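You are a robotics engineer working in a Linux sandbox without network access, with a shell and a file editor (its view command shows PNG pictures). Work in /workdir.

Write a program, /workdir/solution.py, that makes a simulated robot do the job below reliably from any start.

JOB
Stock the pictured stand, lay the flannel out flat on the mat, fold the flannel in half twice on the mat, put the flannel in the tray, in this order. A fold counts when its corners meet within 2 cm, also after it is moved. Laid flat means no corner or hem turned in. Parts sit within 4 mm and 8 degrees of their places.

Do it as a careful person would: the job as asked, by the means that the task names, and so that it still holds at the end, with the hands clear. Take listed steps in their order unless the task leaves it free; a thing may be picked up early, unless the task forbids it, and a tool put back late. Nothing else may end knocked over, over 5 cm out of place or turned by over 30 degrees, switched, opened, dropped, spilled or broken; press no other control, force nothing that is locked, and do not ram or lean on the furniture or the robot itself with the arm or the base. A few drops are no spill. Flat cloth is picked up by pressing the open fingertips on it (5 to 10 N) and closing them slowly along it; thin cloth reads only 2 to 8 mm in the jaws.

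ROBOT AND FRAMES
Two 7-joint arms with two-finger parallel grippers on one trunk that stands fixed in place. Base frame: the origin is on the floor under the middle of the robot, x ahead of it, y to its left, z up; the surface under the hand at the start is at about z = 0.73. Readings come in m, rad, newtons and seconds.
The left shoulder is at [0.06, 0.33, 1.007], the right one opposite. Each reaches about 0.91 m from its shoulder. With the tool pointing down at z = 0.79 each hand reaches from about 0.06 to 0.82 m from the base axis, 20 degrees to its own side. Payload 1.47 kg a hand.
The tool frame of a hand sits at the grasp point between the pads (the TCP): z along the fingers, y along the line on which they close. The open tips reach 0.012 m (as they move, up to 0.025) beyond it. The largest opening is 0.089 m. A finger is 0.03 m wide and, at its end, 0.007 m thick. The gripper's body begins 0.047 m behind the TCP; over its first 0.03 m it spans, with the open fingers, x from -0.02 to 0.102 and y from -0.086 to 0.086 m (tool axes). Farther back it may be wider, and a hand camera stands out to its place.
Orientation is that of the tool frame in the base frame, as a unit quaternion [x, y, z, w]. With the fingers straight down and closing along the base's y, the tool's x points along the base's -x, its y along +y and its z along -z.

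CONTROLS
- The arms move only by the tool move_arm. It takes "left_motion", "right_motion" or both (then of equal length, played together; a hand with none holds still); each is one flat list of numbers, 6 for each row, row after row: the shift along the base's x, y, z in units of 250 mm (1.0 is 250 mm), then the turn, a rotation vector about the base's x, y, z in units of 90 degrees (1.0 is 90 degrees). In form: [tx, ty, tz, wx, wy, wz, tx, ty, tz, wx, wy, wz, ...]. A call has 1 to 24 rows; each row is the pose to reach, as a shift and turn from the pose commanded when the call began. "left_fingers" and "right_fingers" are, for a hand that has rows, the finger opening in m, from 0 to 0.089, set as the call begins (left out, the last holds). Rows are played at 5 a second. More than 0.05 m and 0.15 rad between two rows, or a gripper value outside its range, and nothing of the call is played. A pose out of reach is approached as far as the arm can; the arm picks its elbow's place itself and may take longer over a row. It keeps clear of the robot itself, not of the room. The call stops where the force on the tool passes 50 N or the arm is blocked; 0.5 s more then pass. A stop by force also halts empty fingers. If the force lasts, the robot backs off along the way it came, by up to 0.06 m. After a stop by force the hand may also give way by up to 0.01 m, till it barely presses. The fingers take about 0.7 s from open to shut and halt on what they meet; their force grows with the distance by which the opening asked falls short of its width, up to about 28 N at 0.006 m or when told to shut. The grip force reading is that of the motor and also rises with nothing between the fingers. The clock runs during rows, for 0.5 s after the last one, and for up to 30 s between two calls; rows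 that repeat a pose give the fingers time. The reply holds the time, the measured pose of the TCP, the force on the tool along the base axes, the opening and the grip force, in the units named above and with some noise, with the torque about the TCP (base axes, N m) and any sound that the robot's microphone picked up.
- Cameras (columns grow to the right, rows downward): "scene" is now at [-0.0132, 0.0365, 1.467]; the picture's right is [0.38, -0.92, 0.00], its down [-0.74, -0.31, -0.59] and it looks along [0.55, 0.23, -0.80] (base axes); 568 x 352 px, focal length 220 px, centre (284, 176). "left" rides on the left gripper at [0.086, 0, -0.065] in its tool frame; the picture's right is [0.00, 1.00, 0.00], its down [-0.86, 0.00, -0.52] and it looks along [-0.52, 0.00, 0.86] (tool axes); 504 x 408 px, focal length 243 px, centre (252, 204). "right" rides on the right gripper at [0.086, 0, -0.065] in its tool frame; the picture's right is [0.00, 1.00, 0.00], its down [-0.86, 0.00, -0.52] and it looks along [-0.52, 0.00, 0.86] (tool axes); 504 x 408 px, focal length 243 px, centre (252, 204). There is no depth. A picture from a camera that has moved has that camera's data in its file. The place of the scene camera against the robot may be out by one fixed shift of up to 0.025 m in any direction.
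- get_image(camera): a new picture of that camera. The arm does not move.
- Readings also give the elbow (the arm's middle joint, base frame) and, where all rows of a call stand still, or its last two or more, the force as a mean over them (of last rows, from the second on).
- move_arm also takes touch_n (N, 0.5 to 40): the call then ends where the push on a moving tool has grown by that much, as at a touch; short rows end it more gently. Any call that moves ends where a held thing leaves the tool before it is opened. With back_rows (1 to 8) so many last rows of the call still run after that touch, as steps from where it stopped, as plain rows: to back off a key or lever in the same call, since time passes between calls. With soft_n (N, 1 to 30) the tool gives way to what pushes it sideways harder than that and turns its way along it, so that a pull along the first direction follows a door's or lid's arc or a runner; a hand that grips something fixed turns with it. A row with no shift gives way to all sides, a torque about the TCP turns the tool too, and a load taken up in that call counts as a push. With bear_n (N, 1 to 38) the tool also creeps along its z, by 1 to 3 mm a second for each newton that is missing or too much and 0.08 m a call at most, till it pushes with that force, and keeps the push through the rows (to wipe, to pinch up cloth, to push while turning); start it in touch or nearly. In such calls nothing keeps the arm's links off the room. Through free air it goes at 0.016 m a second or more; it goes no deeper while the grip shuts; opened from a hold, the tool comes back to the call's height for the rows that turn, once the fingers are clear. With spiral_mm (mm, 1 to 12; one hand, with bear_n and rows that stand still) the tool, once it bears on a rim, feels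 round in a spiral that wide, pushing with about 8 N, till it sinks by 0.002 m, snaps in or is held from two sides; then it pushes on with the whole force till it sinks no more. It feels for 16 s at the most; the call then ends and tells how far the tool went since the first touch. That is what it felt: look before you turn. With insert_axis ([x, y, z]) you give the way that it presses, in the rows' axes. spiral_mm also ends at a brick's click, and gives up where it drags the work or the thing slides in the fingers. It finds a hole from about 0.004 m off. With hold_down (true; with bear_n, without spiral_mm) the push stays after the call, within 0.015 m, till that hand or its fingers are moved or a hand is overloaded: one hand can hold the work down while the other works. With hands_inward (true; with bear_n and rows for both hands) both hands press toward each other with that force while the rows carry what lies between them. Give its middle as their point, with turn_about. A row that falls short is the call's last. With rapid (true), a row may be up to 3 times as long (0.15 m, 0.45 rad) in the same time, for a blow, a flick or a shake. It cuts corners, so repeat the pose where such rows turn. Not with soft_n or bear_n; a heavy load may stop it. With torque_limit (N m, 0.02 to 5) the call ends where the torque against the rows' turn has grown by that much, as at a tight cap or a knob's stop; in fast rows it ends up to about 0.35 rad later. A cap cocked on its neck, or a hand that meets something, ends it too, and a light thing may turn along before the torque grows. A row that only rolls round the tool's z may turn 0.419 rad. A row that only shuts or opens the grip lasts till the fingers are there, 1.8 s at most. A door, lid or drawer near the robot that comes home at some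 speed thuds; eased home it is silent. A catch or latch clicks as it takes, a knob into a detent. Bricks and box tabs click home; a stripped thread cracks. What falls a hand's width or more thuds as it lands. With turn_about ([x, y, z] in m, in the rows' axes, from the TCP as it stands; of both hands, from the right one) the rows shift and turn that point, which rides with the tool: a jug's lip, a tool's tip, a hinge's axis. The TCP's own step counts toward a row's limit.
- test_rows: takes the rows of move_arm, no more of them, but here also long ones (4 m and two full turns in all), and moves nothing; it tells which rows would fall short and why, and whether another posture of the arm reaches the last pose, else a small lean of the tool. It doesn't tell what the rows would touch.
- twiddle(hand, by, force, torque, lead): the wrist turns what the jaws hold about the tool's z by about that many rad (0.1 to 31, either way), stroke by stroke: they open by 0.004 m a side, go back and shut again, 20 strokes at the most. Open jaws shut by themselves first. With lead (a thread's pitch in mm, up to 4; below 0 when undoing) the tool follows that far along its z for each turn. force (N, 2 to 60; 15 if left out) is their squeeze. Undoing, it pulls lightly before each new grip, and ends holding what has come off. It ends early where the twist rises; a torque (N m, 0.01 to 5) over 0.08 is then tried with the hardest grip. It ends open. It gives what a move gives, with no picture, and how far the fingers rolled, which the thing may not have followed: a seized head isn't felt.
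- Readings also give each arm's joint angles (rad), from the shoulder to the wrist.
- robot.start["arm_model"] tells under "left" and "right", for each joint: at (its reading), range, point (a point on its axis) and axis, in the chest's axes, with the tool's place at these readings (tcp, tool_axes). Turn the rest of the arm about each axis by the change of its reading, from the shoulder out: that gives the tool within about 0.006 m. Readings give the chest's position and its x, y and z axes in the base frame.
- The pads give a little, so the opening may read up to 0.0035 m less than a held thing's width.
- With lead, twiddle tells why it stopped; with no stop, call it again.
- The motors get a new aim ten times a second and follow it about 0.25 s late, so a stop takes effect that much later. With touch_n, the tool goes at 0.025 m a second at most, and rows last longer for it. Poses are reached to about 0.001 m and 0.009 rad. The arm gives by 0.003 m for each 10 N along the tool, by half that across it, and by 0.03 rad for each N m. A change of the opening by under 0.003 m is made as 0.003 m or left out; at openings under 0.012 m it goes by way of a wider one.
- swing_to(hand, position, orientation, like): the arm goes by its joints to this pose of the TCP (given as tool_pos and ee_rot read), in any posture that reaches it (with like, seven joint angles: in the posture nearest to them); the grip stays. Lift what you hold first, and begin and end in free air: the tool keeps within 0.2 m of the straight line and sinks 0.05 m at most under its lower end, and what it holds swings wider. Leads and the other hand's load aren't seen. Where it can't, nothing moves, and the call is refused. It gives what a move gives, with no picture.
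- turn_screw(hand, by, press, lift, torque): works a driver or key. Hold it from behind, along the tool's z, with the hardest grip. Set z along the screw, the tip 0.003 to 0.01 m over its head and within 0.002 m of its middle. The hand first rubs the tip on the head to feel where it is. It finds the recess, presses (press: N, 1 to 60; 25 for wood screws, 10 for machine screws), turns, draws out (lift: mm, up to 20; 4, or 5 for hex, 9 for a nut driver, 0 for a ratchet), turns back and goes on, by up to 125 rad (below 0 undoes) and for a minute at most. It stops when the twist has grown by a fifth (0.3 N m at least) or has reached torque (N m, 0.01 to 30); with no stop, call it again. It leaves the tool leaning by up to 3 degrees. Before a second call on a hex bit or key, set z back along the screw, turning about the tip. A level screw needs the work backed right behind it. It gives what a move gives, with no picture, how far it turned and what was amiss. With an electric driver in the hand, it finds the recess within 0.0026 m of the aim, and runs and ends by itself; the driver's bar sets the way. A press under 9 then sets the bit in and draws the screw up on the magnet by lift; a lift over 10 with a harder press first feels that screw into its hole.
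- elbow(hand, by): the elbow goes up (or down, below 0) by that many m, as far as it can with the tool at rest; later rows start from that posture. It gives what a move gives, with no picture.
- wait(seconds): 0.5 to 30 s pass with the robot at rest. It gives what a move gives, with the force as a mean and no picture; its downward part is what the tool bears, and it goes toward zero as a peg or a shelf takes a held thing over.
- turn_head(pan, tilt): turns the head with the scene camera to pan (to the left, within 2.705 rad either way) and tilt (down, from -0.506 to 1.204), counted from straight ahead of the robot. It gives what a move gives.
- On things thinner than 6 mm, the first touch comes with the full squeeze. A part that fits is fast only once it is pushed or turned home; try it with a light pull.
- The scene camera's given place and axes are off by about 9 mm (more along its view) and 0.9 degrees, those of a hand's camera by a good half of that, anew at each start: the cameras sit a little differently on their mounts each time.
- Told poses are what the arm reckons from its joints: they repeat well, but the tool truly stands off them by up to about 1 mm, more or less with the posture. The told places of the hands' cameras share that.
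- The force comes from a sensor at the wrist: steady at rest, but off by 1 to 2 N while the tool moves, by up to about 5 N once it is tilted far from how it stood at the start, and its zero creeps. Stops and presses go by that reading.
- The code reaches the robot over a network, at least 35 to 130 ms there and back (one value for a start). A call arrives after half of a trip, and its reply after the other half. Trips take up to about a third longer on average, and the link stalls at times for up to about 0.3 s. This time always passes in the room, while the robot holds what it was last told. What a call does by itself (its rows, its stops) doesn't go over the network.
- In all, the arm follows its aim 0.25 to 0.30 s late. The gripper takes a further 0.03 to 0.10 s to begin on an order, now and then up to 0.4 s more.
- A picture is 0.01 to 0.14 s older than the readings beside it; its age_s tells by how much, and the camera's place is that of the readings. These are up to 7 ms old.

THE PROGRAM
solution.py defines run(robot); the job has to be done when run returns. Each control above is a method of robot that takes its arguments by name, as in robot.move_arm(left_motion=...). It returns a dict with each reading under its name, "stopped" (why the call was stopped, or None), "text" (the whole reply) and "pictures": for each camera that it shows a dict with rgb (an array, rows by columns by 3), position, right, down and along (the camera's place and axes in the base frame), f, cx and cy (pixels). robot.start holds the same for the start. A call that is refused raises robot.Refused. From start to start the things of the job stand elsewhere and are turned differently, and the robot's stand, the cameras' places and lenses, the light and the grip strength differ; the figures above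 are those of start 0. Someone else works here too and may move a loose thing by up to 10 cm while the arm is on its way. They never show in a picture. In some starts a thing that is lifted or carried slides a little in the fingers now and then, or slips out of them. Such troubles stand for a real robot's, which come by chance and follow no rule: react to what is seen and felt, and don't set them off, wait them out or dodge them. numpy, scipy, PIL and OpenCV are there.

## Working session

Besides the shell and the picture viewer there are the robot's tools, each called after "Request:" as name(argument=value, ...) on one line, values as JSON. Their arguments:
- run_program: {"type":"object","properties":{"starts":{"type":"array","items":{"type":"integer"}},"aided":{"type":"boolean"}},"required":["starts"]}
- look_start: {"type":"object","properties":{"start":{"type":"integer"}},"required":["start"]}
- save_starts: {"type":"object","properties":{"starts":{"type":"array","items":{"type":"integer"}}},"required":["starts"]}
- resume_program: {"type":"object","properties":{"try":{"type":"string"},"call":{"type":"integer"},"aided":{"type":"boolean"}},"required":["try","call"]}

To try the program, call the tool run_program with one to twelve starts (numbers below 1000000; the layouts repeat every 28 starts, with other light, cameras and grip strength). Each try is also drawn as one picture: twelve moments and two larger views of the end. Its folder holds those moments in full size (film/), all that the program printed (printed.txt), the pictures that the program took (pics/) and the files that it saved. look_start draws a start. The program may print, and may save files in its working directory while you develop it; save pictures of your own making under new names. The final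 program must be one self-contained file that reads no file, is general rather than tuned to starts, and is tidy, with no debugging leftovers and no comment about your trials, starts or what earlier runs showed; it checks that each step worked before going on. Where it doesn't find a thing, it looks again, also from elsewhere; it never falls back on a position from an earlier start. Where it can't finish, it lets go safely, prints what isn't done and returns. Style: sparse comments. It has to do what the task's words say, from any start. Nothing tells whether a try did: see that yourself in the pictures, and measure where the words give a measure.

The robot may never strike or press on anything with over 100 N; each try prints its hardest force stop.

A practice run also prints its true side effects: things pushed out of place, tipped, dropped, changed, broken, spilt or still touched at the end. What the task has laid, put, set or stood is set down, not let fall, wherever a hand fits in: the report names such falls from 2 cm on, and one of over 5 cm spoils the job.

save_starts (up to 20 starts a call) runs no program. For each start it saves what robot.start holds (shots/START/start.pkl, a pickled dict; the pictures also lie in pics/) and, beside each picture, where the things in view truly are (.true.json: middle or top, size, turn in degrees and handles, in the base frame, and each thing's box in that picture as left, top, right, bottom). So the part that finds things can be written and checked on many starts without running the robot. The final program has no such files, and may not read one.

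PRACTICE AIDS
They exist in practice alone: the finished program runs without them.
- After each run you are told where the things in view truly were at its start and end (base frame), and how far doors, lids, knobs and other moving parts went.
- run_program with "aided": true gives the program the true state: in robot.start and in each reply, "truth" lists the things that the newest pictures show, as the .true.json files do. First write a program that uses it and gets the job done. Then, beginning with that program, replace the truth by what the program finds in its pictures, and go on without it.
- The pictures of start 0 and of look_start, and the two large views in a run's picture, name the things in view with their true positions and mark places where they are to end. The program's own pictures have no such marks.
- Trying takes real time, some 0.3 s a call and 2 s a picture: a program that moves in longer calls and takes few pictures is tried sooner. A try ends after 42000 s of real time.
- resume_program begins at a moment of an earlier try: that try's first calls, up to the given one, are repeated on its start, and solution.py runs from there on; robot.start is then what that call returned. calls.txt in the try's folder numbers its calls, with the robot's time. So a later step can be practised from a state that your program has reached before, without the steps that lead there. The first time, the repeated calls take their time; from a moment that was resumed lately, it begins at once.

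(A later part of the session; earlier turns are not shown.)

```bash
cd /workdir; cat src/20_view.py src/25_shape.py
```

```text
# ---------------------------------------------------------------- pictures

class View:
    """A picture with its camera; mount corrects the told camera (shift and turn in its own axes)."""

    def __init__(self, picture, mount, gap=OPEN):
        self.picture, self.rgb, self.gap = picture, picture["rgb"], gap
        told = np.column_stack([picture["right"], picture["down"], picture["along"]])
        self.eye = picture["position"] + told @ mount[:3]
        self.axes = told @ Rot.from_rotvec(mount[3:]).as_matrix()
        self.f, self.centre = picture["f"], np.array([picture["cx"], picture["cy"]]) - 0.5

    def project(self, points):
        local = (np.asarray(points) - self.eye) @ self.axes
        return self.centre + self.f * local[..., :2] / np.maximum(local[..., 2:], 1e-3)

    def rays(self, pixels):
        flat = (np.asarray(pixels, float) - self.centre) / self.f
        return np.concatenate([flat, np.ones(flat.shape[:-1] + (1,))], -1) @ self.axes.T

    def on_plane(self, pixels, z):
        rays = self.rays(pixels)
        return self.eye + rays * (z - self.eye[2]) / np.minimum(rays[..., 2:], -1e-3)

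    def blank(self, outlines=()):
        """A mask of the picture without its border and without the hulls of these sets of pixels."""
        mask = np.pad(np.ones(np.subtract(self.rgb.shape[:2], 6), np.uint8), 3)
        for pixels in outlines:
            hull = cv2.convexHull(np.clip(pixels, -2000, 2000).round().astype(np.int32))
            cv2.polylines(cv2.fillConvexPoly(mask, hull, 0), [hull], True, 0, 5)
        return mask

    @cached_property
    def mask(self):
        """The pixels that the hand's own fingers leave free."""
        fingers = [(finger_points(self.gap - 0.003, side, tip_reach(self.gap) - 0.002) - CAMERA_MOUNT) @ CAMERA_AXES for side in (-1, 1)]
        mask = self.blank(self.centre + self.f * local[:, :2] / local[:, 2:] for local in fingers)
        mask[int(self.centre[1] + 0.72 * self.f):] = 0
        return mask

    def masked(self, mask):
        view = copy.copy(self)
        view.mask = mask
        return view

    def without(self, things):
        return self.masked(self.mask & self.blank(self.project(thing.hull()) for thing in things))

    def shows(self, pixels):
        cols, rows = (np.clip(pixels[..., k].round(), 0, self.mask.shape[1 - k] - 1).astype(int) for k in (0, 1))
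        return self.mask[rows, cols] > 0

    @cached_property
    def smooth(self):
        return cv2.GaussianBlur(self.rgb.astype(np.float32), (0, 0), 0.6) + 12

    @cached_property
    def tones(self):
        """Brightness, red over green and green over blue, on log scales."""
        red, green, blue = np.log(self.smooth).transpose(2, 0, 1)
        return np.dstack([(red + green + blue) / 3, red - green, green - blue])


def sample(image, pixels):
    pixels = pixels.astype(np.float32)
    return cv2.remap(image, pixels[..., 0], pixels[..., 1], cv2.INTER_LINEAR, borderMode=cv2.BORDER_REPLICATE)


class Plan:
    """A square grid on a level plane, onto which pictures are drawn as seen from above."""

    def __init__(self, middle, size, cell, z=TABLE):
        self.count, self.cell, self.z = int(size / cell), cell, z
        self.corner = np.asarray(middle)[:2] + size / 2
        self.places = self.place(np.indices((self.count, self.count))[::-1].transpose(1, 2, 0))

    def place(self, pixels):
        return self.corner - np.asarray(pixels, float)[..., ::-1] * self.cell

    def pixel(self, places):
        return (self.corner - np.asarray(places)[..., :2])[..., ::-1] / self.cell

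    def draw(self, view, image):
        """The image on this grid, and where the view shows the grid."""
        pixels = view.project(np.dstack([self.places, np.full(self.places.shape[:2], self.z)]))
        return sample(image, pixels), view.shows(pixels)


def grain(plan, view):
    tone, seen = plan.draw(view, view.tones[..., 0])
    fine = cv2.GaussianBlur(tone, (0, 0), 0.8) - cv2.GaussianBlur(tone, (0, 0), 6)
    fine /= np.sqrt(cv2.GaussianBlur(fine ** 2, (0, 0), 8)) + 0.015
    return np.clip(128 + 50 * fine, 0, 255).astype(np.uint8), ndimage.binary_erosion(seen, iterations=10)


def same_spots(first, second):
    """Pixels of two grain pictures that show the same spots."""
    here = cv2.goodFeaturesToTrack(first[0], 150, 0.02, 12, mask=(first[1] & second[1]).astype(np.uint8), blockSize=9)
    if here is None:
        return np.zeros((2, 0, 2))
    there = cv2.calcOpticalFlowPyrLK(first[0], second[0], here, None, winSize=(25, 25), maxLevel=2)[0]
    pairs = [(a, b) for a, b in zip(here[:, 0], there[:, 0]) if norm(a - b) < 15 and np.corrcoef(
        cv2.getRectSubPix(first[0], (25, 25), a).ravel(), cv2.getRectSubPix(second[0], (25, 25), b).ravel())[0, 1] > 0.6]
    return np.reshape(pairs, (-1, 2, 2)).transpose(1, 0, 2)


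def calibrate(pictures, middle):
    """The mount correction with which pictures from all round agree about the table and the board."""
    mount, plan = np.zeros(6), Plan(middle, 0.8, 0.0016)
    for scale in (0.003, 0.001):
        views = [View(picture, mount) for picture in pictures]
        grains = [grain(plan, view) for view in views]
        links = []
        for pair in itertools.combinations(range(len(views)), 2):
            spots = plan.place(same_spots(*(grains[k] for k in pair)))
            links.append([(k, views[k].project(np.insert(places, 2, TABLE, 1))) for k, places in zip(pair, spots)])

        def misfit(guess):
            tried = [View(picture, guess) for picture in pictures]
            low, high = (np.vstack([tried[a].on_plane(pa, z) - tried[b].on_plane(pb, z) for (a, pa), (b, pb) in links])[:, :2]
                         for z in (TABLE, BOARD_TOP))
            return vec(np.where((norm(low) < norm(high))[:, None], low, high).ravel() / scale, guess[:3] / 0.01, guess[3:] / 0.02)

        mount = least_squares(misfit, mount, loss="cauchy", x_scale=0.005).x
    return mount


# ---------------------------------------------------------------- rigid things

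def line(a, b, face, other_face, rounding=0.0, spacing=0.003):
    """Samples of an edge; each row holds a point, the tangent, the normals of the two faces and the rounding."""
    a, b = np.asarray(a, float), np.asarray(b, float)
    count = max(2, round(norm(b - a) / spacing))
    return np.array([vec(a + (b - a) * (k + 0.5) / count, unit(b - a), face, other_face, rounding) for k in range(count)])


def ring(z, radius, cap, wall=1.0, x=0.0):
    return np.array([vec(vec(x, 0) + radius * heading(a), z, left_of(heading(a)), 0, cap * UP, wall * heading(a), 0, 0)
                     for a in np.arange(0, 2 * PI, 0.003 / radius)])


def frame(z, size, cap, wall=1.0, x=0.0, **options):
    corners = np.array([[1, 1], [-1, 1], [-1, -1], [1, -1]]) * np.asarray(size) / 2 + [x, 0]
    return np.vstack([line(vec(a, z), vec(b, z), cap * UP, vec(wall * left_of(unit(a - b)), 0), **options)
                      for a, b in zip(corners, np.roll(corners, -1, 0))])


def posts(low, high, size, **options):
    return np.vstack([line(vec(corner * size / 2, low), vec(corner * size / 2, high), (corner[0], 0, 0), (0, corner[1], 0), **options)
                      for corner in grid((-1, 1), (-1, 1))])


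class Shape:
    """A box, disc, rim or tent with the edges that pictures show of it; berth is the room that a hand leaves it."""

    def __init__(self, name, form, size, berth, *edges):
        self.name, self.form, self.size, self.berth, self.edges = name, form, np.array(size), berth, np.vstack(edges)


POCKET_X = {"tin": -0.056, "block": 0.009, "rouge": 0.0675}
POCKET_DEPTH = 0.014
STAND = Shape("stand", "box", (0.19, 0.08, 0.022), 0.0015,
              frame(0.011, (0.19, 0.08), 1, spacing=0.005), ring(0.011, 0.0265, 1, 0, POCKET_X["tin"]),
              frame(0.011, (0.0355, 0.0515), 1, 0, POCKET_X["block"]), frame(0.011, (0.0235, 0.0235), 1, 0, POCKET_X["rouge"]))
TIN = Shape("tin", "disc", (0.052, 0.052, 0.032), 0.003,
            ring(0.016, 0.0245, 1), ring(0.011, 0.023, 0, -1), ring(0.0083, 0.026, 0), ring(-0.0157, 0.0255, -1))
LID = Shape("lid", "disc", (0.055, 0.055, 0.011), 0.003, ring(0.0056, 0.0255, 1), ring(-0.0055, 0.027, -1))
BLOCK = Shape("block", "box", (0.034, 0.05, 0.038), 0.003,
              frame(0.0137, (0.0245, 0.0407), 1, rounding=0.004), posts(-0.008, 0.0137, (0.0245, 0.0407), rounding=0.004),
              frame(-0.019, (0.034, 0.0497), -1), frame(-0.011, (0.032, 0.05), 0))
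ROUGE = Shape("rouge", "box", (0.022, 0.022, 0.055), 0.003,
              frame(0.027, (0.0213, 0.0213), 1), frame(-0.027, (0.0213, 0.0213), -1), posts(-0.027, 0.027, (0.0213, 0.0213)))
BOARD = Shape("board", "box", (0.33, 0.21, 0.01), 0.001, frame(0.005, (0.33, 0.21), 1, spacing=0.005))
MAT = Shape("mat", "box", (0.41, 0.44, 0.0), 0.0, frame(0, (0.41, 0.44), 1, spacing=0.005))
TRAY = Shape("tray", "rim", (0.235, 0.235, 0.022), 0.003, frame(0.011, (0.235, 0.235), 1, spacing=0.005))
LEAFLET = Shape("leaflet", "tent", (0.193, 0.42, 0.265), 0.009, frame(-0.1325, (0.193, 0.42), 1))
PARTS = (TIN, LID, BLOCK, ROUGE)


class Thing:
    """A shape with the place of its middle and its turn; score is the share of its edges that the pictures showed."""

    def __init__(self, shape, p, rot, score=0.0):
        self.shape, self.p, self.rot, self.score = shape, np.array(p, float), rot, score

    @property
    def axis(self):
        return self.rot.apply(UP)

    @property
    def tilt(self):
        return np.arccos(np.clip(self.axis[2], -1, 1))

    @property
    def level(self):
        return np.abs(self.rot.as_matrix()[2]).max() > 0.99999

    @property
    def yaw(self):
        return angle_of(self.rot.apply([1, 0, 0]))

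    def point(self, local):
        return self.p + self.rot.apply(local)

    def local(self, points):
        return self.rot.apply(points - self.p, inverse=True)

    def inside(self, other):
        """This thing in the frame of a pose or of another thing."""
        return Thing(self.shape, other.rot.apply(self.p - other.p, inverse=True), other.rot.inv() * self.rot, self.score)

    def carried_by(self, other):
        return Thing(self.shape, other.point(self.p), other.rot * self.rot, self.score)

    def hull(self):
        if self.shape.form == "disc":
            return self.point([vec(heading(a), z) * self.shape.size / 2 for a in np.arange(16) * PI / 8 for z in (-1, 1)])
        return self.point(grid(np.linspace(-1, 1, 9 if self.shape is STAND else 3), (-1, 0, 1), (-1, 1)) * self.shape.size / 2)

    def distance(self, points):
        """How far points are from the surface; below 0 inside."""
        local, half = self.local(points), self.shape.size / 2
        over = np.abs(local) - half
        if self.shape.form == "disc":
            over = np.column_stack([norm(local[:, :2]) - half[0], over[:, 2]])
        elif self.shape.form == "rim":
            over = np.column_stack([np.abs(over[:, :2].max(1) + 0.006) - 0.006, over[:, 2]])
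        elif self.shape.form == "tent":
            over[:, 0] += (local[:, 2] + half[2]) * half[0] / (2 * half[2])
        return norm(np.maximum(over, 0)) + np.minimum(over.max(1), 0)

    def inset(self, places):
        """How far places lie inside the outline of a level box; below 0 outside."""
        places = np.atleast_2d(places)[:, :2]
        return np.min(self.shape.size[:2] / 2 - np.abs(self.local(np.insert(places, 2, self.p[2], 1))[:, :2]), 1)

    def edges_in(self, view):
        """The points of the edges that a view shows, their pixels and the ways across them in the picture."""
        turn, edges = self.rot.as_matrix().T, self.shape.edges
        sight = turn @ (view.eye - self.p) - edges[:, :3]
        front = np.column_stack([np.sum(sight * edges[:, k:k + 3], 1) > 0 for k in (6, 9)])
        keep = np.where(edges[:, 12] > 0, front[:, 0] != front[:, 1], front.any(1))
        edges, sight = edges[keep], sight[keep]
        out = np.cross(edges[:, 3:6], sight)
        out *= (np.sign(np.sum(out * (edges[:, 6:9] + edges[:, 9:12]), 1)) / (norm(out) + 1e-9))[:, None]
        points = self.p + (edges[:, :3] + edges[:, 12:] * out) @ turn
        pixels = view.project(points)
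        along = view.project(points + 1e-4 * edges[:, 3:6] @ turn) - pixels
        keep = view.shows(pixels)
        return points[keep], pixels[keep], (along[:, ::-1] * [1, -1] / (norm(along)[:, None] + 1e-12))[keep]


# ---------------------------------------------------------------- finding them by their edges

LOOSE = np.diag([1e3] * 3 + [10] * 3)
LEVEL = np.diag([1e3, 1e3, 1e10, 1e8, 1e8, 10])
RESTING = np.diag([1e3, 1e3, 1e6, 1e8, 1e8, 10])


def nearest_edges(view, pixels, across, span):
    """How far off the likeliest edge lies across each pixel, and how clear it is (0 to 1)."""
    steps = np.arange(-span - 1, span + 1.1, 0.5)
    profile = sample(view.smooth, pixels[:, None] + across[:, None] * steps[:, None])
    slope = norm(profile[:, 2:] - profile[:, :-2]) / profile.mean((1, 2))[:, None]
    clear = slope / (slope + 0.1)
    crests = (slope[:, 1:-1] >= slope[:, 2:]) & (slope[:, 1:-1] >= slope[:, :-2])
    best = np.argmax(crests * clear[:, 1:-1] * np.exp(-0.7 * (steps[2:-2] / span) ** 2), 1)
    rows = np.arange(len(best))
    before, top, after = (slope[rows, best + k] for k in range(3))
    fraction = np.clip((after - before) / (2 * (2 * top - before - after) + 1e-9), -0.5, 0.5)
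    return steps[best + 2] + 0.5 * fraction, crests[rows, best] * clear[rows, best + 1]


def fit(thing, views, spans=(6, 5, 4, 3, 2, 2, 1.5), trust=LOOSE):
    """Moves a thing till its edges lie on those of the pictures; trust (6 x 6) holds it to where it starts."""
    first = thing
    for span in spans:
        rows, misses, weights = [], [], []
        for view in views:
            points, pixels, across = thing.edges_in(view)
            if len(points) < 5:
                continue
            miss, clear = nearest_edges(view, pixels, across, span)
            pull = np.column_stack([across * view.f, np.sum(across * (view.centre - pixels), 1)]) @ view.axes.T
            pull /= ((points - view.eye) @ view.axes[:, 2])[:, None]
            rows.append(np.hstack([pull, np.cross(points - thing.p, pull)]))
            misses.append(miss)
            weights.append(clear)
        if not rows:
            return Thing(thing.shape, thing.p, thing.rot)
        rows, misses, weights = np.vstack(rows), np.hstack(misses), np.hstack(weights)
        strayed, step = vec(thing.p - first.p, (thing.rot * first.rot.inv()).as_rotvec()), np.zeros(6)
        for _ in range(3):
            weighted = rows.T * weights ** 2 / (1 + ((misses - rows @ step) / (0.35 * span)) ** 2)
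            step = np.linalg.solve(weighted @ rows + trust, weighted @ misses - trust @ strayed)
        score = np.sum(rises(weights, 0.15, 0.5) * np.exp(-0.6 * (misses - rows @ step) ** 2)) / (len(weights) + 6)
        thing = Thing(thing.shape, thing.p + step[:3], Rot.from_rotvec(step[3:]) * thing.rot, score)
    return thing


def best_of(things):
    return max(things, key=lambda thing: thing.score)


def peaks(values, count, apart):
    """The pixels of the highest local maxima."""
    rows, cols = np.nonzero(values == ndimage.maximum_filter(values, apart))
    return np.column_stack([cols, rows])[np.argsort(-values[rows, cols])[:count]]


def mean_on(plan, views, images):
    """The mean of the views' images on a plan; what only one view shows counts less."""
    drawn = [plan.draw(view, image) for view, image in zip(views, images)]
    shown = np.maximum(sum(seen for _, seen in drawn), min(1.5, len(views)))
    return (sum(image * seen for image, seen in drawn) / shown).astype(np.float32)


def edge_field(plan, views):
    """Edges on a plan as complex numbers: the size is how clear they are, the angle twice their normal's."""
    field = 0
    for view in views:
        image, seen = plan.draw(view, np.log(view.smooth))
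        rise_y, rise_x = (cv2.Sobel(image, -1, *order) / 8 for order in ((1, 0), (0, 1)))
        way = np.sum((rise_x + 1j * rise_y) ** 2, 2)
        field = field + ndimage.binary_erosion(seen) * way / (np.abs(way) + 0.04 ** 2)
    return ndimage.gaussian_filter(field, 1.0).astype(np.complex64)


def sweep(shape, z, views, middle, size, yaws, count):
    """The likeliest places of a level shape whose first edge is at height z."""
    plan = Plan(middle, size, 0.003, z)
    field, reach, found = edge_field(plan, views), int(norm(shape.size) / 2 / plan.cell) + 1, []
    for yaw in yaws:
        points, tangents = (turned(yaw).apply(shape.edges[:, k:k + 3]) for k in (0, 3))
        stamp = np.zeros((2 * reach + 1,) * 2, np.complex64)
        stamp[tuple(np.round(reach - points[:, :2] / plan.cell).astype(int).T)] = -(tangents[:, 0] + 1j * tangents[:, 1]) ** 2
        match = sum(cv2.filter2D(part(field).copy(), -1, part(stamp).copy(), borderType=cv2.BORDER_CONSTANT) for part in (np.real, np.imag))
        row, col = np.unravel_index(match.argmax(), match.shape)
        found.append(Thing(shape, vec(plan.place([col, row]), z - shape.edges[0, 2]), turned(yaw), match.max()))
    return sorted(found, key=lambda thing: -thing.score)[:count]


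def find_level(shape, views, middle, yaws):
    guesses = sweep(shape, TABLE + shape.size[2], views, middle, 0.8, yaws, 3)
    return best_of(fit(guess, views, (4, 3, 2, 2), LEVEL) for guess in guesses)


def find_mat(views):
    """The mat lies square to the table and is cooler in colour than the wood round it."""
    plan = Plan((0.47, 0.2), 0.9, 0.003)
    warmth = mean_on(plan, views, [view.tones[..., 1:].sum(2) for view in views])
    inner, middle, outer = (cv2.boxFilter(warmth, -1, tuple(round(side / plan.cell) + band for side in MAT.size[1::-1]), normalize=False)
                            for band in (-8, 0, 8))
    place = plan.place(peaks(outer - 2 * middle + inner, 1, 3)[0])
    return fit(Thing(MAT, vec(place, TABLE), Rot.identity()), views, (4, 3, 2, 2), LEVEL)


def find_stand(views, middle, size):
    tried = []
    for view in views:
        for guess in sweep(STAND, BOARD_TOP + 0.02, [view], middle, size, np.arange(0, 2 * PI, PI / 30), 2):
            guess = fit(guess, [view], (6, 4, 3, 2), np.diag([1e3, 1e3, 1e6, 1e4, 100, 10]))
            tried.append(fit(guess, views))
    stand = best_of(tried)
    return stand if stand.tilt > 0.03 else fit(Thing(STAND, stand.p, turned(stand.yaw)), views, (2, 2, 1.5), RESTING)


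def likeness(shape, view):
    """How much each pixel has the colour of a part or of the leaflet's paper (0 to 1)."""
    bright, red, green = view.tones.transpose(2, 0, 1)
    if shape is LID:
        return rises(-red, 0.1, 0.35)
    if shape is ROUGE:
        return rises(red - 0.5 * green, 0.35, 0.55) * rises(green, -0.2, -0.05)
    light = rises(bright - np.median(bright), 0.1, 0.55)
    if shape is BLOCK:
        return light * rises(green, 0.18, 0.33) * rises(-red, -0.45, -0.33)
    return light * rises(-green, -0.38, -0.26) * rises(green, -0.15, -0.05) * rises(-np.abs(red - 0.1), -0.3, -0.18)


def attitudes(shape, lean):
    """The ways in which a part may lie level, and those in which it may be propped on an edge."""
    upright = [turned(a) for a in np.arange(1 if shape.form == "disc" else 3 if shape is ROUGE else 6) * PI / 6]
    falls = {ROUGE: [(0, 1, 0)], TIN: [(0, 1, 0)], BLOCK: [(0, 1, 0), (1, 0, 0)], LID: []}[shape] if shape is ROUGE or lean > 0.4 else []
    fallen = [turned(a) * Rot.from_rotvec(PI / 2 * vec(axis)) for axis in falls for a in np.arange(8 if shape is ROUGE else 16) * PI / 8]
    leans = [Rot.from_rotvec(lean * vec(heading(a + lean), 0)) for a in np.arange(6) * PI / 3]
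    return upright + fallen, upright + (fallen if shape is ROUGE else [lean * rot for lean in leans for rot in upright])


def settled(shape, rot, place, floor):
    thing = Thing(shape, vec(place[:2], 0), rot)
    return Thing(shape, vec(place[:2], floor - thing.hull()[:, 2].min()), rot)


def middle_of(views, colours, spot, radius):
    """Where the sight lines to the middles of a patch of colour meet."""
    for _ in range(4):
        normal, pulled = 0.02 * np.outer(UP, UP) + 1e-6 * np.eye(3), 0.02 * spot[2] * UP + 1e-6 * spot
        for view, colour in zip(views, colours):
            offsets = grid(*[np.linspace(-1, 1, 21)] * 2)
            pixels = view.project(spot) + offsets * view.f * radius / norm(spot - view.eye)
            weights = sample(colour, pixels[None])[0] * view.shows(pixels) * (norm(offsets) < 1) + 1e-6
            ray = unit(view.rays(weights @ pixels / weights.sum()))
            across = (np.eye(3) - np.outer(ray, ray)) * min(1, weights.mean() / 0.1)
            normal, pulled = normal + across, pulled + across @ view.eye
        spot = np.linalg.solve(normal, pulled)
    return spot


def fit_part(shape, views, spot, lean):
    """The best fit of a part near a spot: level on the table or the board, unless it clearly fits better otherwise."""
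    level, propped = attitudes(shape, lean)
    flat = best_of(fit(settled(shape, rot, spot, floor), views, (8, 6, 4, 3, 2), RESTING) for rot in level for floor in (TABLE, BOARD_TOP))
    flat = fit(flat, views, (3, 2, 2, 1.5), RESTING)
    free = best_of(fit(Thing(shape, spot - rot.apply(coloured_point(shape)), rot), views, (6, 5, 4, 3, 2)) for rot in propped)
    free = best_of(fit(guess, views, (3, 2, 2, 1.5)) for guess in (free, flat))
    differs = norm(free.p - flat.p) > 0.005 or np.abs(free.rot.as_matrix()[2]).max() < 0.997
    return free if differs and free.score > flat.score + 0.04 else flat


def coloured_point(shape):
    return vec(0, 0, 0.012 if shape is TIN else 0)


def find_part(shape, views, middle, size):
    """The best fit of a part at the spots that have its colour."""
    colours = [likeness(shape, view) for view in views]
    plan = Plan(middle, size, 0.003, BOARD_TOP + shape.size[2] * 0.5)
    heat = mean_on(plan, views, colours)
    heat = cv2.GaussianBlur(heat, (0, 0), 3.5) - cv2.GaussianBlur(heat, (0, 0), 12)
    tried = []
    for lean, (col, row) in itertools.product((0.28, 0.45), peaks(heat, 4, 15)):
        if tried and (heat[row, col] < 0.4 * heat.max() or best_of(tried).score > 0.75 and lean > 0.4):
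            continue
        spot = middle_of(views, colours, vec(plan.place([col, row]), plan.z), 0.036)
        near = sorted((view for view in views if view.shows(view.project(spot))), key=lambda view: norm(view.eye - spot))[:3]
        guess = fit_part(shape, near, spot, lean)
        inside = guess.point(coloured_point(shape) + grid((-0.007, 0.007), (-0.007, 0.007), (0,)))
        coloured = [sample(colour, view.project(inside)[None]).mean() for view, colour in zip(views, colours) if view in near]
        guess.score *= rises(np.mean(coloured or [0]), -0.2, 0.4) * (-0.015 < guess.hull()[:, 2].min() - TABLE < 0.06)
        tried.append(guess)
    return best_of(tried)


def find_leaflet(views):
    """The leaflet, from the foot of its bright front."""
    plan = Plan((0.62, 0.2), 1.0, 0.005)
    paper, found = mean_on(plan, views, [likeness(LEAFLET, view) for view in views]), []
    offsets = -plan.cell * grid(np.arange(-55, 56), np.arange(-55, 56))
    for yaw in np.arange(-0.6, 0.6, 0.03):
        ahead, aside = offsets @ heading(yaw), np.abs(offsets @ left_of(heading(yaw)))
        front = (ahead > 0) & (ahead < 0.03) & (aside < 0.21)
        stamp = np.where(front, 1.0, -0.7 * ((np.abs(ahead) < 0.03) & (aside < 0.25))).reshape(111, 111)
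        match = cv2.filter2D(paper, -1, (stamp / front.sum()).astype(np.float32), borderType=cv2.BORDER_CONSTANT)
        row, col = np.unravel_index(match.argmax(), match.shape)
        middle = plan.place([col, row]) + heading(yaw) * LEAFLET.size[0] / 2
        found.append(Thing(LEAFLET, vec(middle, TABLE + LEAFLET.size[2] / 2), turned(yaw), match.max()))
    return best_of(found)


def find_wall(views, board):
    """The y of the wall at the table's left end."""
    plan = Plan((0.5, board.hull()[:, 1].max() + 0.3), 0.56, 0.003)
    return plan.place([np.argmax(-edge_field(plan, views).real.sum(0)), 0])[1]
```

```bash
cd /workdir; cat src/28_bench.py src/40_outline.py src/45_room.py src/90_main.py
```

```text
# ---------------------------------------------------------------- the work bench

class Bench:
    """What is known to stand on the table, and moves that keep clear of it."""

    def __init__(self, rig):
        self.rig, self.things, self.bumps = rig, {}, 0
        self.wall, self.lowest = np.inf, TABLE

    def __getitem__(self, shape):
        return self.things[shape]

    def note(self, thing):
        self.things[thing.shape] = thing
        return thing

    def room(self, points, skip=(), floor=TABLE + 0.001):
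        """How far points keep from all things but those skipped, beyond the berth that each needs."""
        rooms = [thing.distance(points).min() - shape.berth for shape, thing in self.things.items() if shape not in skip and shape is not MAT]
        sill = 0.055 * (points[:, 2] > TABLE + 0.3)
        return min(rooms + [points[:, 2].min() - floor, self.wall - (points[:, 1] + sill).max()])

    def hand_room(self, pose, gap=OPEN, shut_to=None, **options):
        return self.room(pose.point(hand_points(round(gap, 3), round(gap if shut_to is None else shut_to, 3))), **options)

    def support(self, place):
        return BOARD_TOP if self[BOARD].inset(place)[0] > 0 else TRAY_FLOOR if self[TRAY].inset(place)[0] > 0 else TABLE

    def route(self, hand, goal, load=None):
        """The lowest clear way up, over and down to a goal; load is a held thing in the tool's frame."""
        start, gap, skip = self.rig.aim[hand], self.rig.gap(hand), [load.shape] if load else []
        points = np.vstack([hand_points(round(gap, 2), 0)] + ([load.hull()] if load else []))
        middle, other = start.toward(goal, 0.5), self.rig.aim[other_hand(hand)]
        inner = Pose(vec(0.38, np.clip(middle.p[1], -0.1, 0.55), 0), middle.yaw)
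        aside = [Pose(pose.p + 0.14 * unit((pose.p - other.p) * [1, 1, 0]), pose.yaw) for pose in (start, goal)]
        berth = min(0.04, apart(start, other), apart(goal, other)) - 0.008
        for via in ([], [inner], aside):
            for z in np.arange(max(TABLE + 0.04, self.lowest), TABLE + 0.3, 0.01):
                way = [pose.at_height(max(z, pose.p[2])) for pose in [start] + via + [goal]]
                steps = [a.toward(b, share) for a, b in zip(way, way[1:]) for share in np.linspace(0, 1, 9)]
                if all(self.room(pose.point(points), skip) > (0.006 if load else 0.015) for pose in steps):
                    if all(apart(pose, other) > berth for pose in steps):
                        return way + [goal]
                    break
        return [start.at_height(max(start.p[2], TABLE + 0.2)), goal.at_height(max(goal.p[2], TABLE + 0.2)), goal]

    def travel(self, hand, goal, load=None, fingers=None):
        """Takes a hand to a goal; where the arm's posture is in the way, it swings into a new one up in the air."""
        rig, route = self.rig, self.route(hand, goal, load)
        if not rig.can_play({hand: route}):
            here = rig.aim[hand]
            above = [pose.at_height(max(pose.p[2], TABLE + 0.18)) for pose in (here, goal)]
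            inner = Pose(vec(0.4, np.clip(goal.p[1], -0.1, 0.55), TABLE + 0.2), goal.yaw)
            rig.go(hand, above[0])
            if not rig.swing(hand, inner) or not rig.can_play({hand: self.route(hand, goal, load)}):
                return False
            route = self.route(hand, goal, load)
        arrived = rig.go(hand, *route, step=0.03 if load else 0.045, fingers=fingers, rest=2)
        if not arrived and rig.bumped():
            self.back_off(hand)
        return arrived

    def back_off(self, hand):
        """Frees an arm that has met something: toward the open middle of the table and upright."""
        self.bumps += 1
        here = self.rig.pose(hand)
        away = vec(0.05 * unit(vec(0.42, 0.25) - here.p[:2]), 0.01)
        self.rig.go(hand, Pose(here.p + away, here.yaw, here.lean / 2), step=0.01, rest=2)
        if self.bumps > 4:
            raise Trouble("an arm keeps meeting something")

    def park(self, hand):
        pose = Pose((0.36, 0.52, TABLE + 0.22), -1.8) if hand == "left" else Pose((0.33, -0.17, TABLE + 0.22), -1.6)
        if norm(self.rig.aim[hand].p - pose.p) > 0.02:
            self.travel(hand, pose)

    def unwind(self, hand):
        """Brings an arm whose shoulder has wound up back into its plain posture."""
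        if abs(self.rig.now[hand + "_joint angles"][2]) > 1.1:
            pose = Pose((0.43, 0.38 if hand == "left" else -0.17, TABLE + 0.24), -1.7)
            dbg("unwind", hand, self.rig.now[hand + "_joint angles"])
            if self.travel(hand, pose):
                self.rig.swing(hand, pose)
            dbg("unwound", hand, self.rig.now[hand + "_joint angles"])

    def view_of(self, hand, target, height, yaw, slant):
        """A picture of a spot, from the wanted side or the nearest one that is free and in reach."""
        for turn, more in sorted(grid(np.arange(-3, 3.1, 0.3), (0, 0.2, 0.4)), key=lambda pair: abs(pair[0]) + 2 * pair[1]):
            pose = viewpoint(target, height, yaw + turn, slant + more)
            if within_reach(hand, pose) and self.hand_room(pose) > 0.015 and self.travel(hand, pose, fingers=OPEN):
                break
        return self.rig.look(hand)

    def find(self, search, views, hand, place):
        """Notes what a search of the pictures finds; while that is doubtful, the hand looks again from other sides."""
        for attempt in range(4):
            thing = search(views)
            if thing.score > 0.35:
                return self.note(thing)
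            views = views + [self.view_of(hand, place + 0.07 * heading(2 * attempt + k), 0.4, -0.5 - attempt - k, 0.2) for k in (0, 1.5)]
        raise Trouble(f"the {thing.shape.name} was not found")

    def survey(self):
        """Looks round with both hands, calibrates their cameras and finds everything."""
        rig, pictures = self.rig, {hand: [] for hand in HANDS}
        tours = {"left": [((0.56, 0.56), -0.3, 0.25), ((0.36, 0.58), -0.3, 0.1), ((0.46, 0.6), -1.6, 0.15),
                          ((0.39, 0.58), -3.0, 0.2), ((0.46, 0.6), -4.4, 0.3)],
                 "right": [((0.58, 0.14), 0.15, 0.5), ((0.42, -0.04), -0.3, 0.2), ((0.42, -0.1), -1.6, 0.1),
                           ((0.36, -0.05), -3.0, 0.2), ((0.44, 0.16), -4.4, 0.45)]}
        rig.move({hand: [rig.aim[hand].at_height(max(rig.aim[hand].p[2], TABLE + 0.28))] for hand in HANDS}, fingers=OPEN)
        for stops in zip(*tours.values()):
            rig.move({hand: [viewpoint(target, 0.37, yaw, slant)] for hand, (target, yaw, slant) in zip(tours, stops)}, rest=2)
            for hand in HANDS:
                pictures[hand].append(rig.look(hand).picture)
        rig.move({"left": [Pose((0.4, 0.56, 1.0), -3.0)], "right": [Pose((0.3, -0.22, 1.0), -3.0)]})
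        views = {}
        for hand, middle in (("left", (0.45, 0.5)), ("right", (0.45, 0.0))):
            rig.mount[hand] = calibrate(pictures[hand], middle)
            views[hand] = [View(picture, rig.mount[hand]) for picture in pictures[hand]]
        both = views["left"] + views["right"]
        self.find(find_leaflet, both, "left", vec(0.55, 0.2))
        self.find(find_mat, both, "left", vec(0.47, 0.2))
        for shape, hand, place, yaws in ((BOARD, "left", vec(0.45, 0.55), np.arange(-0.5, 0.5, 0.03)),
                                         (TRAY, "right", vec(0.45, -0.08), np.arange(0, PI / 2, 0.04))):
            self.find(lambda seen: find_level(shape, seen, place, yaws), views[hand], hand, place)
        self.wall = find_wall(views["left"], self[BOARD])
        self.note(find_stand(views["left"], self[BOARD].p + [0.04, 0, 0], 0.66))
        for shape in PARTS:
            self.note(find_part(shape, views["left"], self[BOARD].p, 0.62))



# ---------------------------------------------------------------- seeing the flannel

Tip = namedtuple("Tip", "p index angle ways")


def purple(view):
    """Above 0 where a pixel has the flannel's colour."""
    _, red, green = view.tones.transpose(2, 0, 1)
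    return np.minimum(red - green - 0.4, 3 * np.minimum(-green - 0.1, red + 0.03))


def crossing(first, second):
    """Where the lines through two runs of points cross."""
    normals = [np.linalg.svd(points - points.mean(0))[2][1] for points in (first, second)]
    return np.linalg.lstsq(normals, [normal @ points.mean(0) for normal, points in zip(normals, (first, second))], rcond=None)[0]


class Outline:
    """The flannel's outline on the table as one picture shows it, counter-clockwise."""
    STEP = 0.002

    def __init__(self, view, middle, size, height):
        self.view, self.plan = view, Plan(middle, size, 0.0012, TABLE + height)
        image, seen = self.plan.draw(view, purple(view))
        labels, count = ndimage.label(ndimage.binary_opening((image > 0) & seen, iterations=1))
        sizes = np.bincount(labels.ravel(), minlength=2)[1:]
        self.mask = ndimage.binary_fill_holes(labels == np.argmax(sizes) + 1)
        self.area, self.tips = self.mask.sum() * self.plan.cell ** 2, []
        self.found = self.whole = self.area > 0.0008
        if self.found:
            self.trace(cv2.distanceTransform(np.pad(seen[1:-1, 1:-1], 1).astype(np.uint8), cv2.DIST_L2, 3) * self.plan.cell)

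    def trace(self, margin):
        pixels = max(cv2.findContours(self.mask.astype(np.uint8), cv2.RETR_EXTERNAL, cv2.CHAIN_APPROX_NONE)[0], key=len)[:, 0]
        points = ndimage.gaussian_filter1d(self.plan.place(pixels), 1.0, axis=0, mode="wrap")
        points = points if cv2.contourArea(points.astype(np.float32), True) > 0 else points[::-1]
        run = vec(0, np.cumsum(norm(np.roll(points, -1, 0) - points)))
        self.points = np.column_stack([np.interp(np.arange(0, run[-1], self.STEP), run, vec(column, column[0])) for column in points.T])
        self.inside = self.plan.places[self.mask][::7]
        self.middle = self.inside.mean(0)
        open_view = sample(margin, self.plan.pixel(self.points)[None])[0] > 0.005
        self.whole = open_view.all()
        ahead, behind = (np.roll(self.points, -k, 0) - self.points for k in (14, -14))
        angles = (angle_of(behind.T) - angle_of(ahead.T)) % (2 * PI)
        sharpest = (angles == ndimage.minimum_filter1d(angles, 15, mode="wrap")) & ndimage.minimum_filter1d(open_view, 15, mode="wrap")
        self.tips = [self.tip_at(index, angles[index]) for index in np.flatnonzero(sharpest & (angles < 2.5))]

    def tip_at(self, index, angle):
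        legs = {side: self.points[(index + side * np.arange(3, 18)) % len(self.points)] for side in (1, -1)}
        p, sharp = self.points[index], crossing(*legs.values())
        p = sharp if norm(sharp - p) < 0.005 else p
        return Tip(p, index, angle, {side: unit(leg[6:].mean(0) - p) for side, leg in legs.items()})

    def covers(self, place):
        return sample(self.mask.astype(np.uint8), self.plan.pixel(place)[None, None])[0, 0] > 0

    @cached_property
    def box(self):
        """The corners of the smallest rectangle round the outline: near left, near right, far right, far left."""
        corners = cv2.boxPoints(cv2.minAreaRect(self.points.astype(np.float32))).astype(float)
        corners = corners[np.argsort(angle_of((corners - self.middle).T))]
        return np.roll(corners, -np.argmax([unit(corners[k] - corners[(k + 1) % 4]) @ heading(1.4) for k in range(4)]), 0)

    @cached_property
    def corners(self):
        return np.array([self.tip_at(np.argmin(norm(self.points - corner)), PI / 2).p for corner in self.box])

    @property
    def size(self):
        """The width and the length of that rectangle, as the robot faces it."""
        return norm(self.box[1:3] - self.box[:2])

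    def unevenness(self):
        """By how much the outline falls short of the flat flannel's, in m."""
        sides, diagonals = norm(np.roll(self.corners, -1, 0) - self.corners), norm(self.corners[:2] - self.corners[2:])
        return max(SIDE - sides.min(), 1.414 * SIDE - diagonals.mean(), SIDE - self.area / SIDE)

    def is_folded(self, width, length):
        """Whether it is a rectangle of this size; layers that do not meet make it larger by half as much as they miss."""
        excess = self.size - [width, length] - 0.004
        return (-0.012 < excess).all() and (excess < [0.009, 0.016 if length > width else 0.01]).all() and self.area > 0.9 * self.size.prod()

    def nearest(self, place, toward):
        """Where the line from a place toward another crosses the outline."""
        way = unit(toward - place)
        return place + way * ((self.points[np.argmin(norm(self.points - place))] - place) @ way)

    def outermost(self, place, way):
        """The point of the outline near a place that sticks out most along a way."""
        offsets = self.points - place
        return self.points[np.argmax(offsets @ way - 8 * norm(offsets) ** 2)]

    def unmoved(self, views):
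        """Whether new pictures show each side of the outline where it was."""
        ahead = np.roll(self.points, -4, 0) - np.roll(self.points, 4, 0)
        inward = 0.008 * left_of(ahead.T).T / norm(ahead)[:, None]
        seen, agrees = np.zeros((2, len(ahead)), bool)
        for view in views:
            inner, outer = (view.project(np.insert(self.points + side * inward, 2, self.plan.z, 1)) for side in (1, -1))
            shown = view.shows(inner) & view.shows(outer)
            seen |= shown
            agrees |= shown & (sample(purple(view), inner[None])[0] > 0) & (sample(purple(view), outer[None])[0] < 0)
        sides = [seen & (inward @ unit(a - b) > 0.006) for a, b in zip(self.box, np.roll(self.box, 1, 0))]
        dbg("unmoved", [(side.sum(), agrees[side].sum()) for side in sides])
        return all(agrees[side].mean() > 0.4 for side in sides if side.sum() > 20)

    def tip_near(self, place, into):
        """The nearest tip from which the cloth lies the way into; None if there is none."""
        tips = [tip for tip in self.tips if norm(tip.p - place) < 0.03 and tip.angle < 2.2 and unit(tip.ways[1] + tip.ways[-1]) @ unit(into) > 0.6]
        return min(tips, key=lambda tip: norm(tip.p - place)).p if tips else None

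    def hems(self):
        """Pairs of tips that may be the two ends of a hem, the likeliest first, each with a cost."""
        found, count, spread = [], len(self.points), rises(self.area / SIDE ** 2, 0.35, 0.7)
        for a, b in itertools.permutations(self.tips, 2):
            length = norm(b.p - a.p)
            if (b.index - a.index) % count < 0.55 * count and 0.1 < length < SIDE + 0.02:
                outside = np.mean((self.inside - a.p) @ left_of(unit(b.p - a.p)) < -0.004)
                blunt = sum(2 * rises(tip.angle, 1.7, 2.5) + 0.8 * abs(tip.angle - 0.6 - spread) for tip in (a, b))
                found.append((blunt + 14 * outside + abs(SIDE - length) * (4 + 14 * spread) + 25 * max(0, 0.16 - length), a, b))
        return sorted(found, key=lambda hem: hem[0])


# ---------------------------------------------------------------- making room on the mat

def footprint(thing):
    return thing.point(grid(np.linspace(-1, 1, 9), np.linspace(-1, 1, 9), [0]) * thing.shape.size / 2)


def shifted(thing, shift, turn):
    return Thing(thing.shape, thing.p + vec(shift, 0), turned(turn) * thing.rot)


def tray_heading(tray):
    """The one of the tray's two ways along which the wrists can lay the flannel in."""
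    return wrap(tray.yaw, -0.25, PI / 2)


class Clearer:
    """Slides the tray and the leaflet off the mat, by less than would put them out of place."""
    MOST_SHIFT = 0.042

    def __init__(self, bench):
        self.bench, self.rig = bench, bench.rig

    def find_tray(self):
        bench, place = self.bench, self.bench[TRAY].p
        for attempt in range(4):
            views = [bench.view_of("right", place, 0.33 + 0.03 * attempt, yaw - attempt, 0.15) for yaw in (-1.6, -0.5)[:1 + (attempt > 0)]]
            tray = find_level(TRAY, views, place, np.arange(0, PI / 2, 0.04))
            dbg("tray", tray.score, against_truth(tray))
            if tray.score > 0.4 and norm(tray.p - place) < 0.04:
                return bench.note(tray)
            place = tray.p if tray.score > 0.3 else place
        return bench[TRAY]

    def find_leaflet(self):
        bench, front = self.bench, self.bench[LEAFLET].point([-0.12, 0, 0])[:2]
        bench.park("right")
        leaflet = find_leaflet([bench.view_of("left", front + [0, y], 0.34, -PI / 2, 0.1) for y in (-0.08, 0.08)])
        dbg("leaflet", leaflet.score, against_truth(leaflet), leaflet.p, leaflet.yaw)
        return bench.note(leaflet)

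    def tray_goal(self, tray):
        """Where the tray is least in the way and well turned; None if it is good enough where it is."""
        def cost(place):
            hull = footprint(place)
            crowding = max(0, self.bench[MAT].inset(hull).max()) + max(0, 0.01 - self.bench[LEAFLET].distance(hull).min())
            return crowding + 0.2 * max(0, abs(tray_heading(place) + 0.25) - 0.4)

        goals = [(shifted(tray, (0, -shift), turn), 0.1 * shift + 0.01 * abs(turn))
                 for shift, turn in grid(np.linspace(0, self.MOST_SHIFT, 5), np.linspace(-0.4, 0.4, 17))]
        goal = min(goals, key=lambda option: cost(option[0]) + option[1])[0]
        return goal if cost(goal) < cost(tray) - 0.012 else None

    def slide_tray(self, tray, goal):
        """Takes the tray by its rim and slides it."""
        rig, bench, options = self.rig, self.bench, []
        for side, flip in grid(np.arange(4) * PI / 2, (-PI / 2, PI / 2)):
            rim = vec(heading(side) * (TRAY.size[0] / 2 - 0.003), -0.001)
            yaw = wrap(tray.yaw + side + flip, azimuth("right", tray.point(rim)) - PI)
            poses = [Pose.by_point(place.point(rim), yaw + wrap(place.yaw - tray.yaw)) for place in (tray, goal)]
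            if all(within_reach("right", pose) and bench.hand_room(pose, 0.04, 0, skip=[TRAY]) > 0 for pose in poses):
                options.append((heading(tray.yaw + side) @ [0.3, 1] + 0.1 * abs(yaw - rig.aim["right"].yaw), poses))
        if not options:
            return
        start, end = min(options, key=lambda option: option[0])[1]
        if not bench.travel("right", start.moved(0.04 * UP), fingers=0.035):
            return
        seen = fit(tray, [rig.look("right")], (6, 4, 3, 2), LEVEL)
        dbg("tray again", seen.score, seen.p - tray.p, "goal", goal.p - tray.p, goal.yaw - tray.yaw)
        if seen.score > 0.3 and norm(seen.p - tray.p) < 0.008 and rig.go("right", start, step=0.005, rest=1, touch_n=6):
            rig.stay("right", 2, fingers=0.014)
            rig.stay("right", 2, fingers=0)
            dbg("tray grip", rig.gap("right"), rig.force("right"))
            if rig.gap("right") > 0.001:
                rig.go("right", end, step=0.004, rest=2, touch_n=15)
            dbg("tray slid", rig.gap("right"), rig.force("right"), rig.pose("right").p - end.p)
            rig.stay("right", 3, fingers=0.03)
        rig.go("right", rig.pose("right").moved(0.05 * UP), step=0.02, rest=1)

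    def pusher(self, hand, start, end):
        """Poses before and after a push on the leaflet's front in which only the fingertips touch it."""
        bench, way = self.bench, heading(self.bench[LEAFLET].yaw)
        body = hand_points(0.0, 0.0)[hand_points(0.0, 0.0)[:, 2] < -0.03]
        for lean, turn in sorted(grid((0.2, 0.35, 0.5), np.arange(-1.6, 1.7, 0.4)), key=lambda pair: pair[0] + 0.2 * abs(pair[1])):
            yaw = wrap(angle_of(way) + turn, azimuth(hand, start) - PI)
            tips = vec(way, 0) * (0.015 * abs(np.cos(turn)) + 0.007 * abs(np.sin(turn)))
            before, touching, after = (Pose.by_point(place - tips, yaw, lean * way) for place in (start - vec(0.02 * way, 0), start, end))
            if within_reach(hand, before) and within_reach(hand, after) and bench.room(touching.point(body)) > 0:
                return before, after
        return None

    def push_leaflet(self):
        """Pushes the leaflet back and square with the fingertips of both hands, low on its front."""
        rig, bench = self.rig, self.bench
        if bench[MAT].inset(footprint(bench[LEAFLET])).max() < 0.003:
            return
        leaflet = self.find_leaflet()
        turn = np.clip(-leaflet.yaw, -0.3, 0.3)
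        goal = shifted(leaflet, 0.039 * heading(leaflet.yaw + turn / 2), turn)
        pushes = {hand: self.pusher(hand, *(place.point([-0.0855, side, -0.1025]) for place in (leaflet, goal)))
                  for hand, side in zip(HANDS, (0.13, -0.13))}
        dbg("pushes", [push and (push[0].p, push[0].yaw, push[0].lean) for push in pushes.values()])
        if all(pushes.values()) and all(bench.travel(hand, pushes[hand][0], fingers=0) for hand in HANDS):
            rig.move({hand: [pushes[hand][1]] for hand in HANDS}, step=0.004, rest=1, touch_n=18)
            dbg("pushed", rig.now["stopped"], rig.force("left"), rig.force("right"))
            rig.move({hand: [rig.aim[hand].moved([-0.03, 0, 0.08])] for hand in HANDS}, step=0.02)
            self.find_leaflet()

    def run(self):
        self.bench.park("left")
        for _ in range(2):
            tray = self.find_tray()
            goal = self.tray_goal(tray)
            if goal is None:
                break
            self.slide_tray(tray, goal)
            after = self.find_tray()
            if norm(after.p - tray.p) > 0.004 or abs(wrap(after.yaw - tray.yaw, 0, PI / 2)) > 0.05:
                break
        self.push_leaflet()


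# ---------------------------------------------------------------- the job

def run(robot):
    bench = Bench(Rig(robot))
    try:
        bench.survey()
    except Exception as trouble:
        print(f"Neither the stand nor the flannel is done: {trouble}.")
        return
    for worker, undone in ((Stocker(bench), "The stand is not fully stocked"), (Folder(bench), "The flannel is not folded and in the tray")):
        try:
            worker.run()
        except Exception as trouble:
            print(f"{undone}: {trouble}.")
            dbg(__import__("traceback").format_exc()[-900:])
            bench.bumps = 0
            with contextlib.suppress(Trouble, robot.Refused):
                worker.let_go()
    with contextlib.suppress(Trouble, robot.Refused):
        for hand in HANDS:
            bench.park(hand)
```

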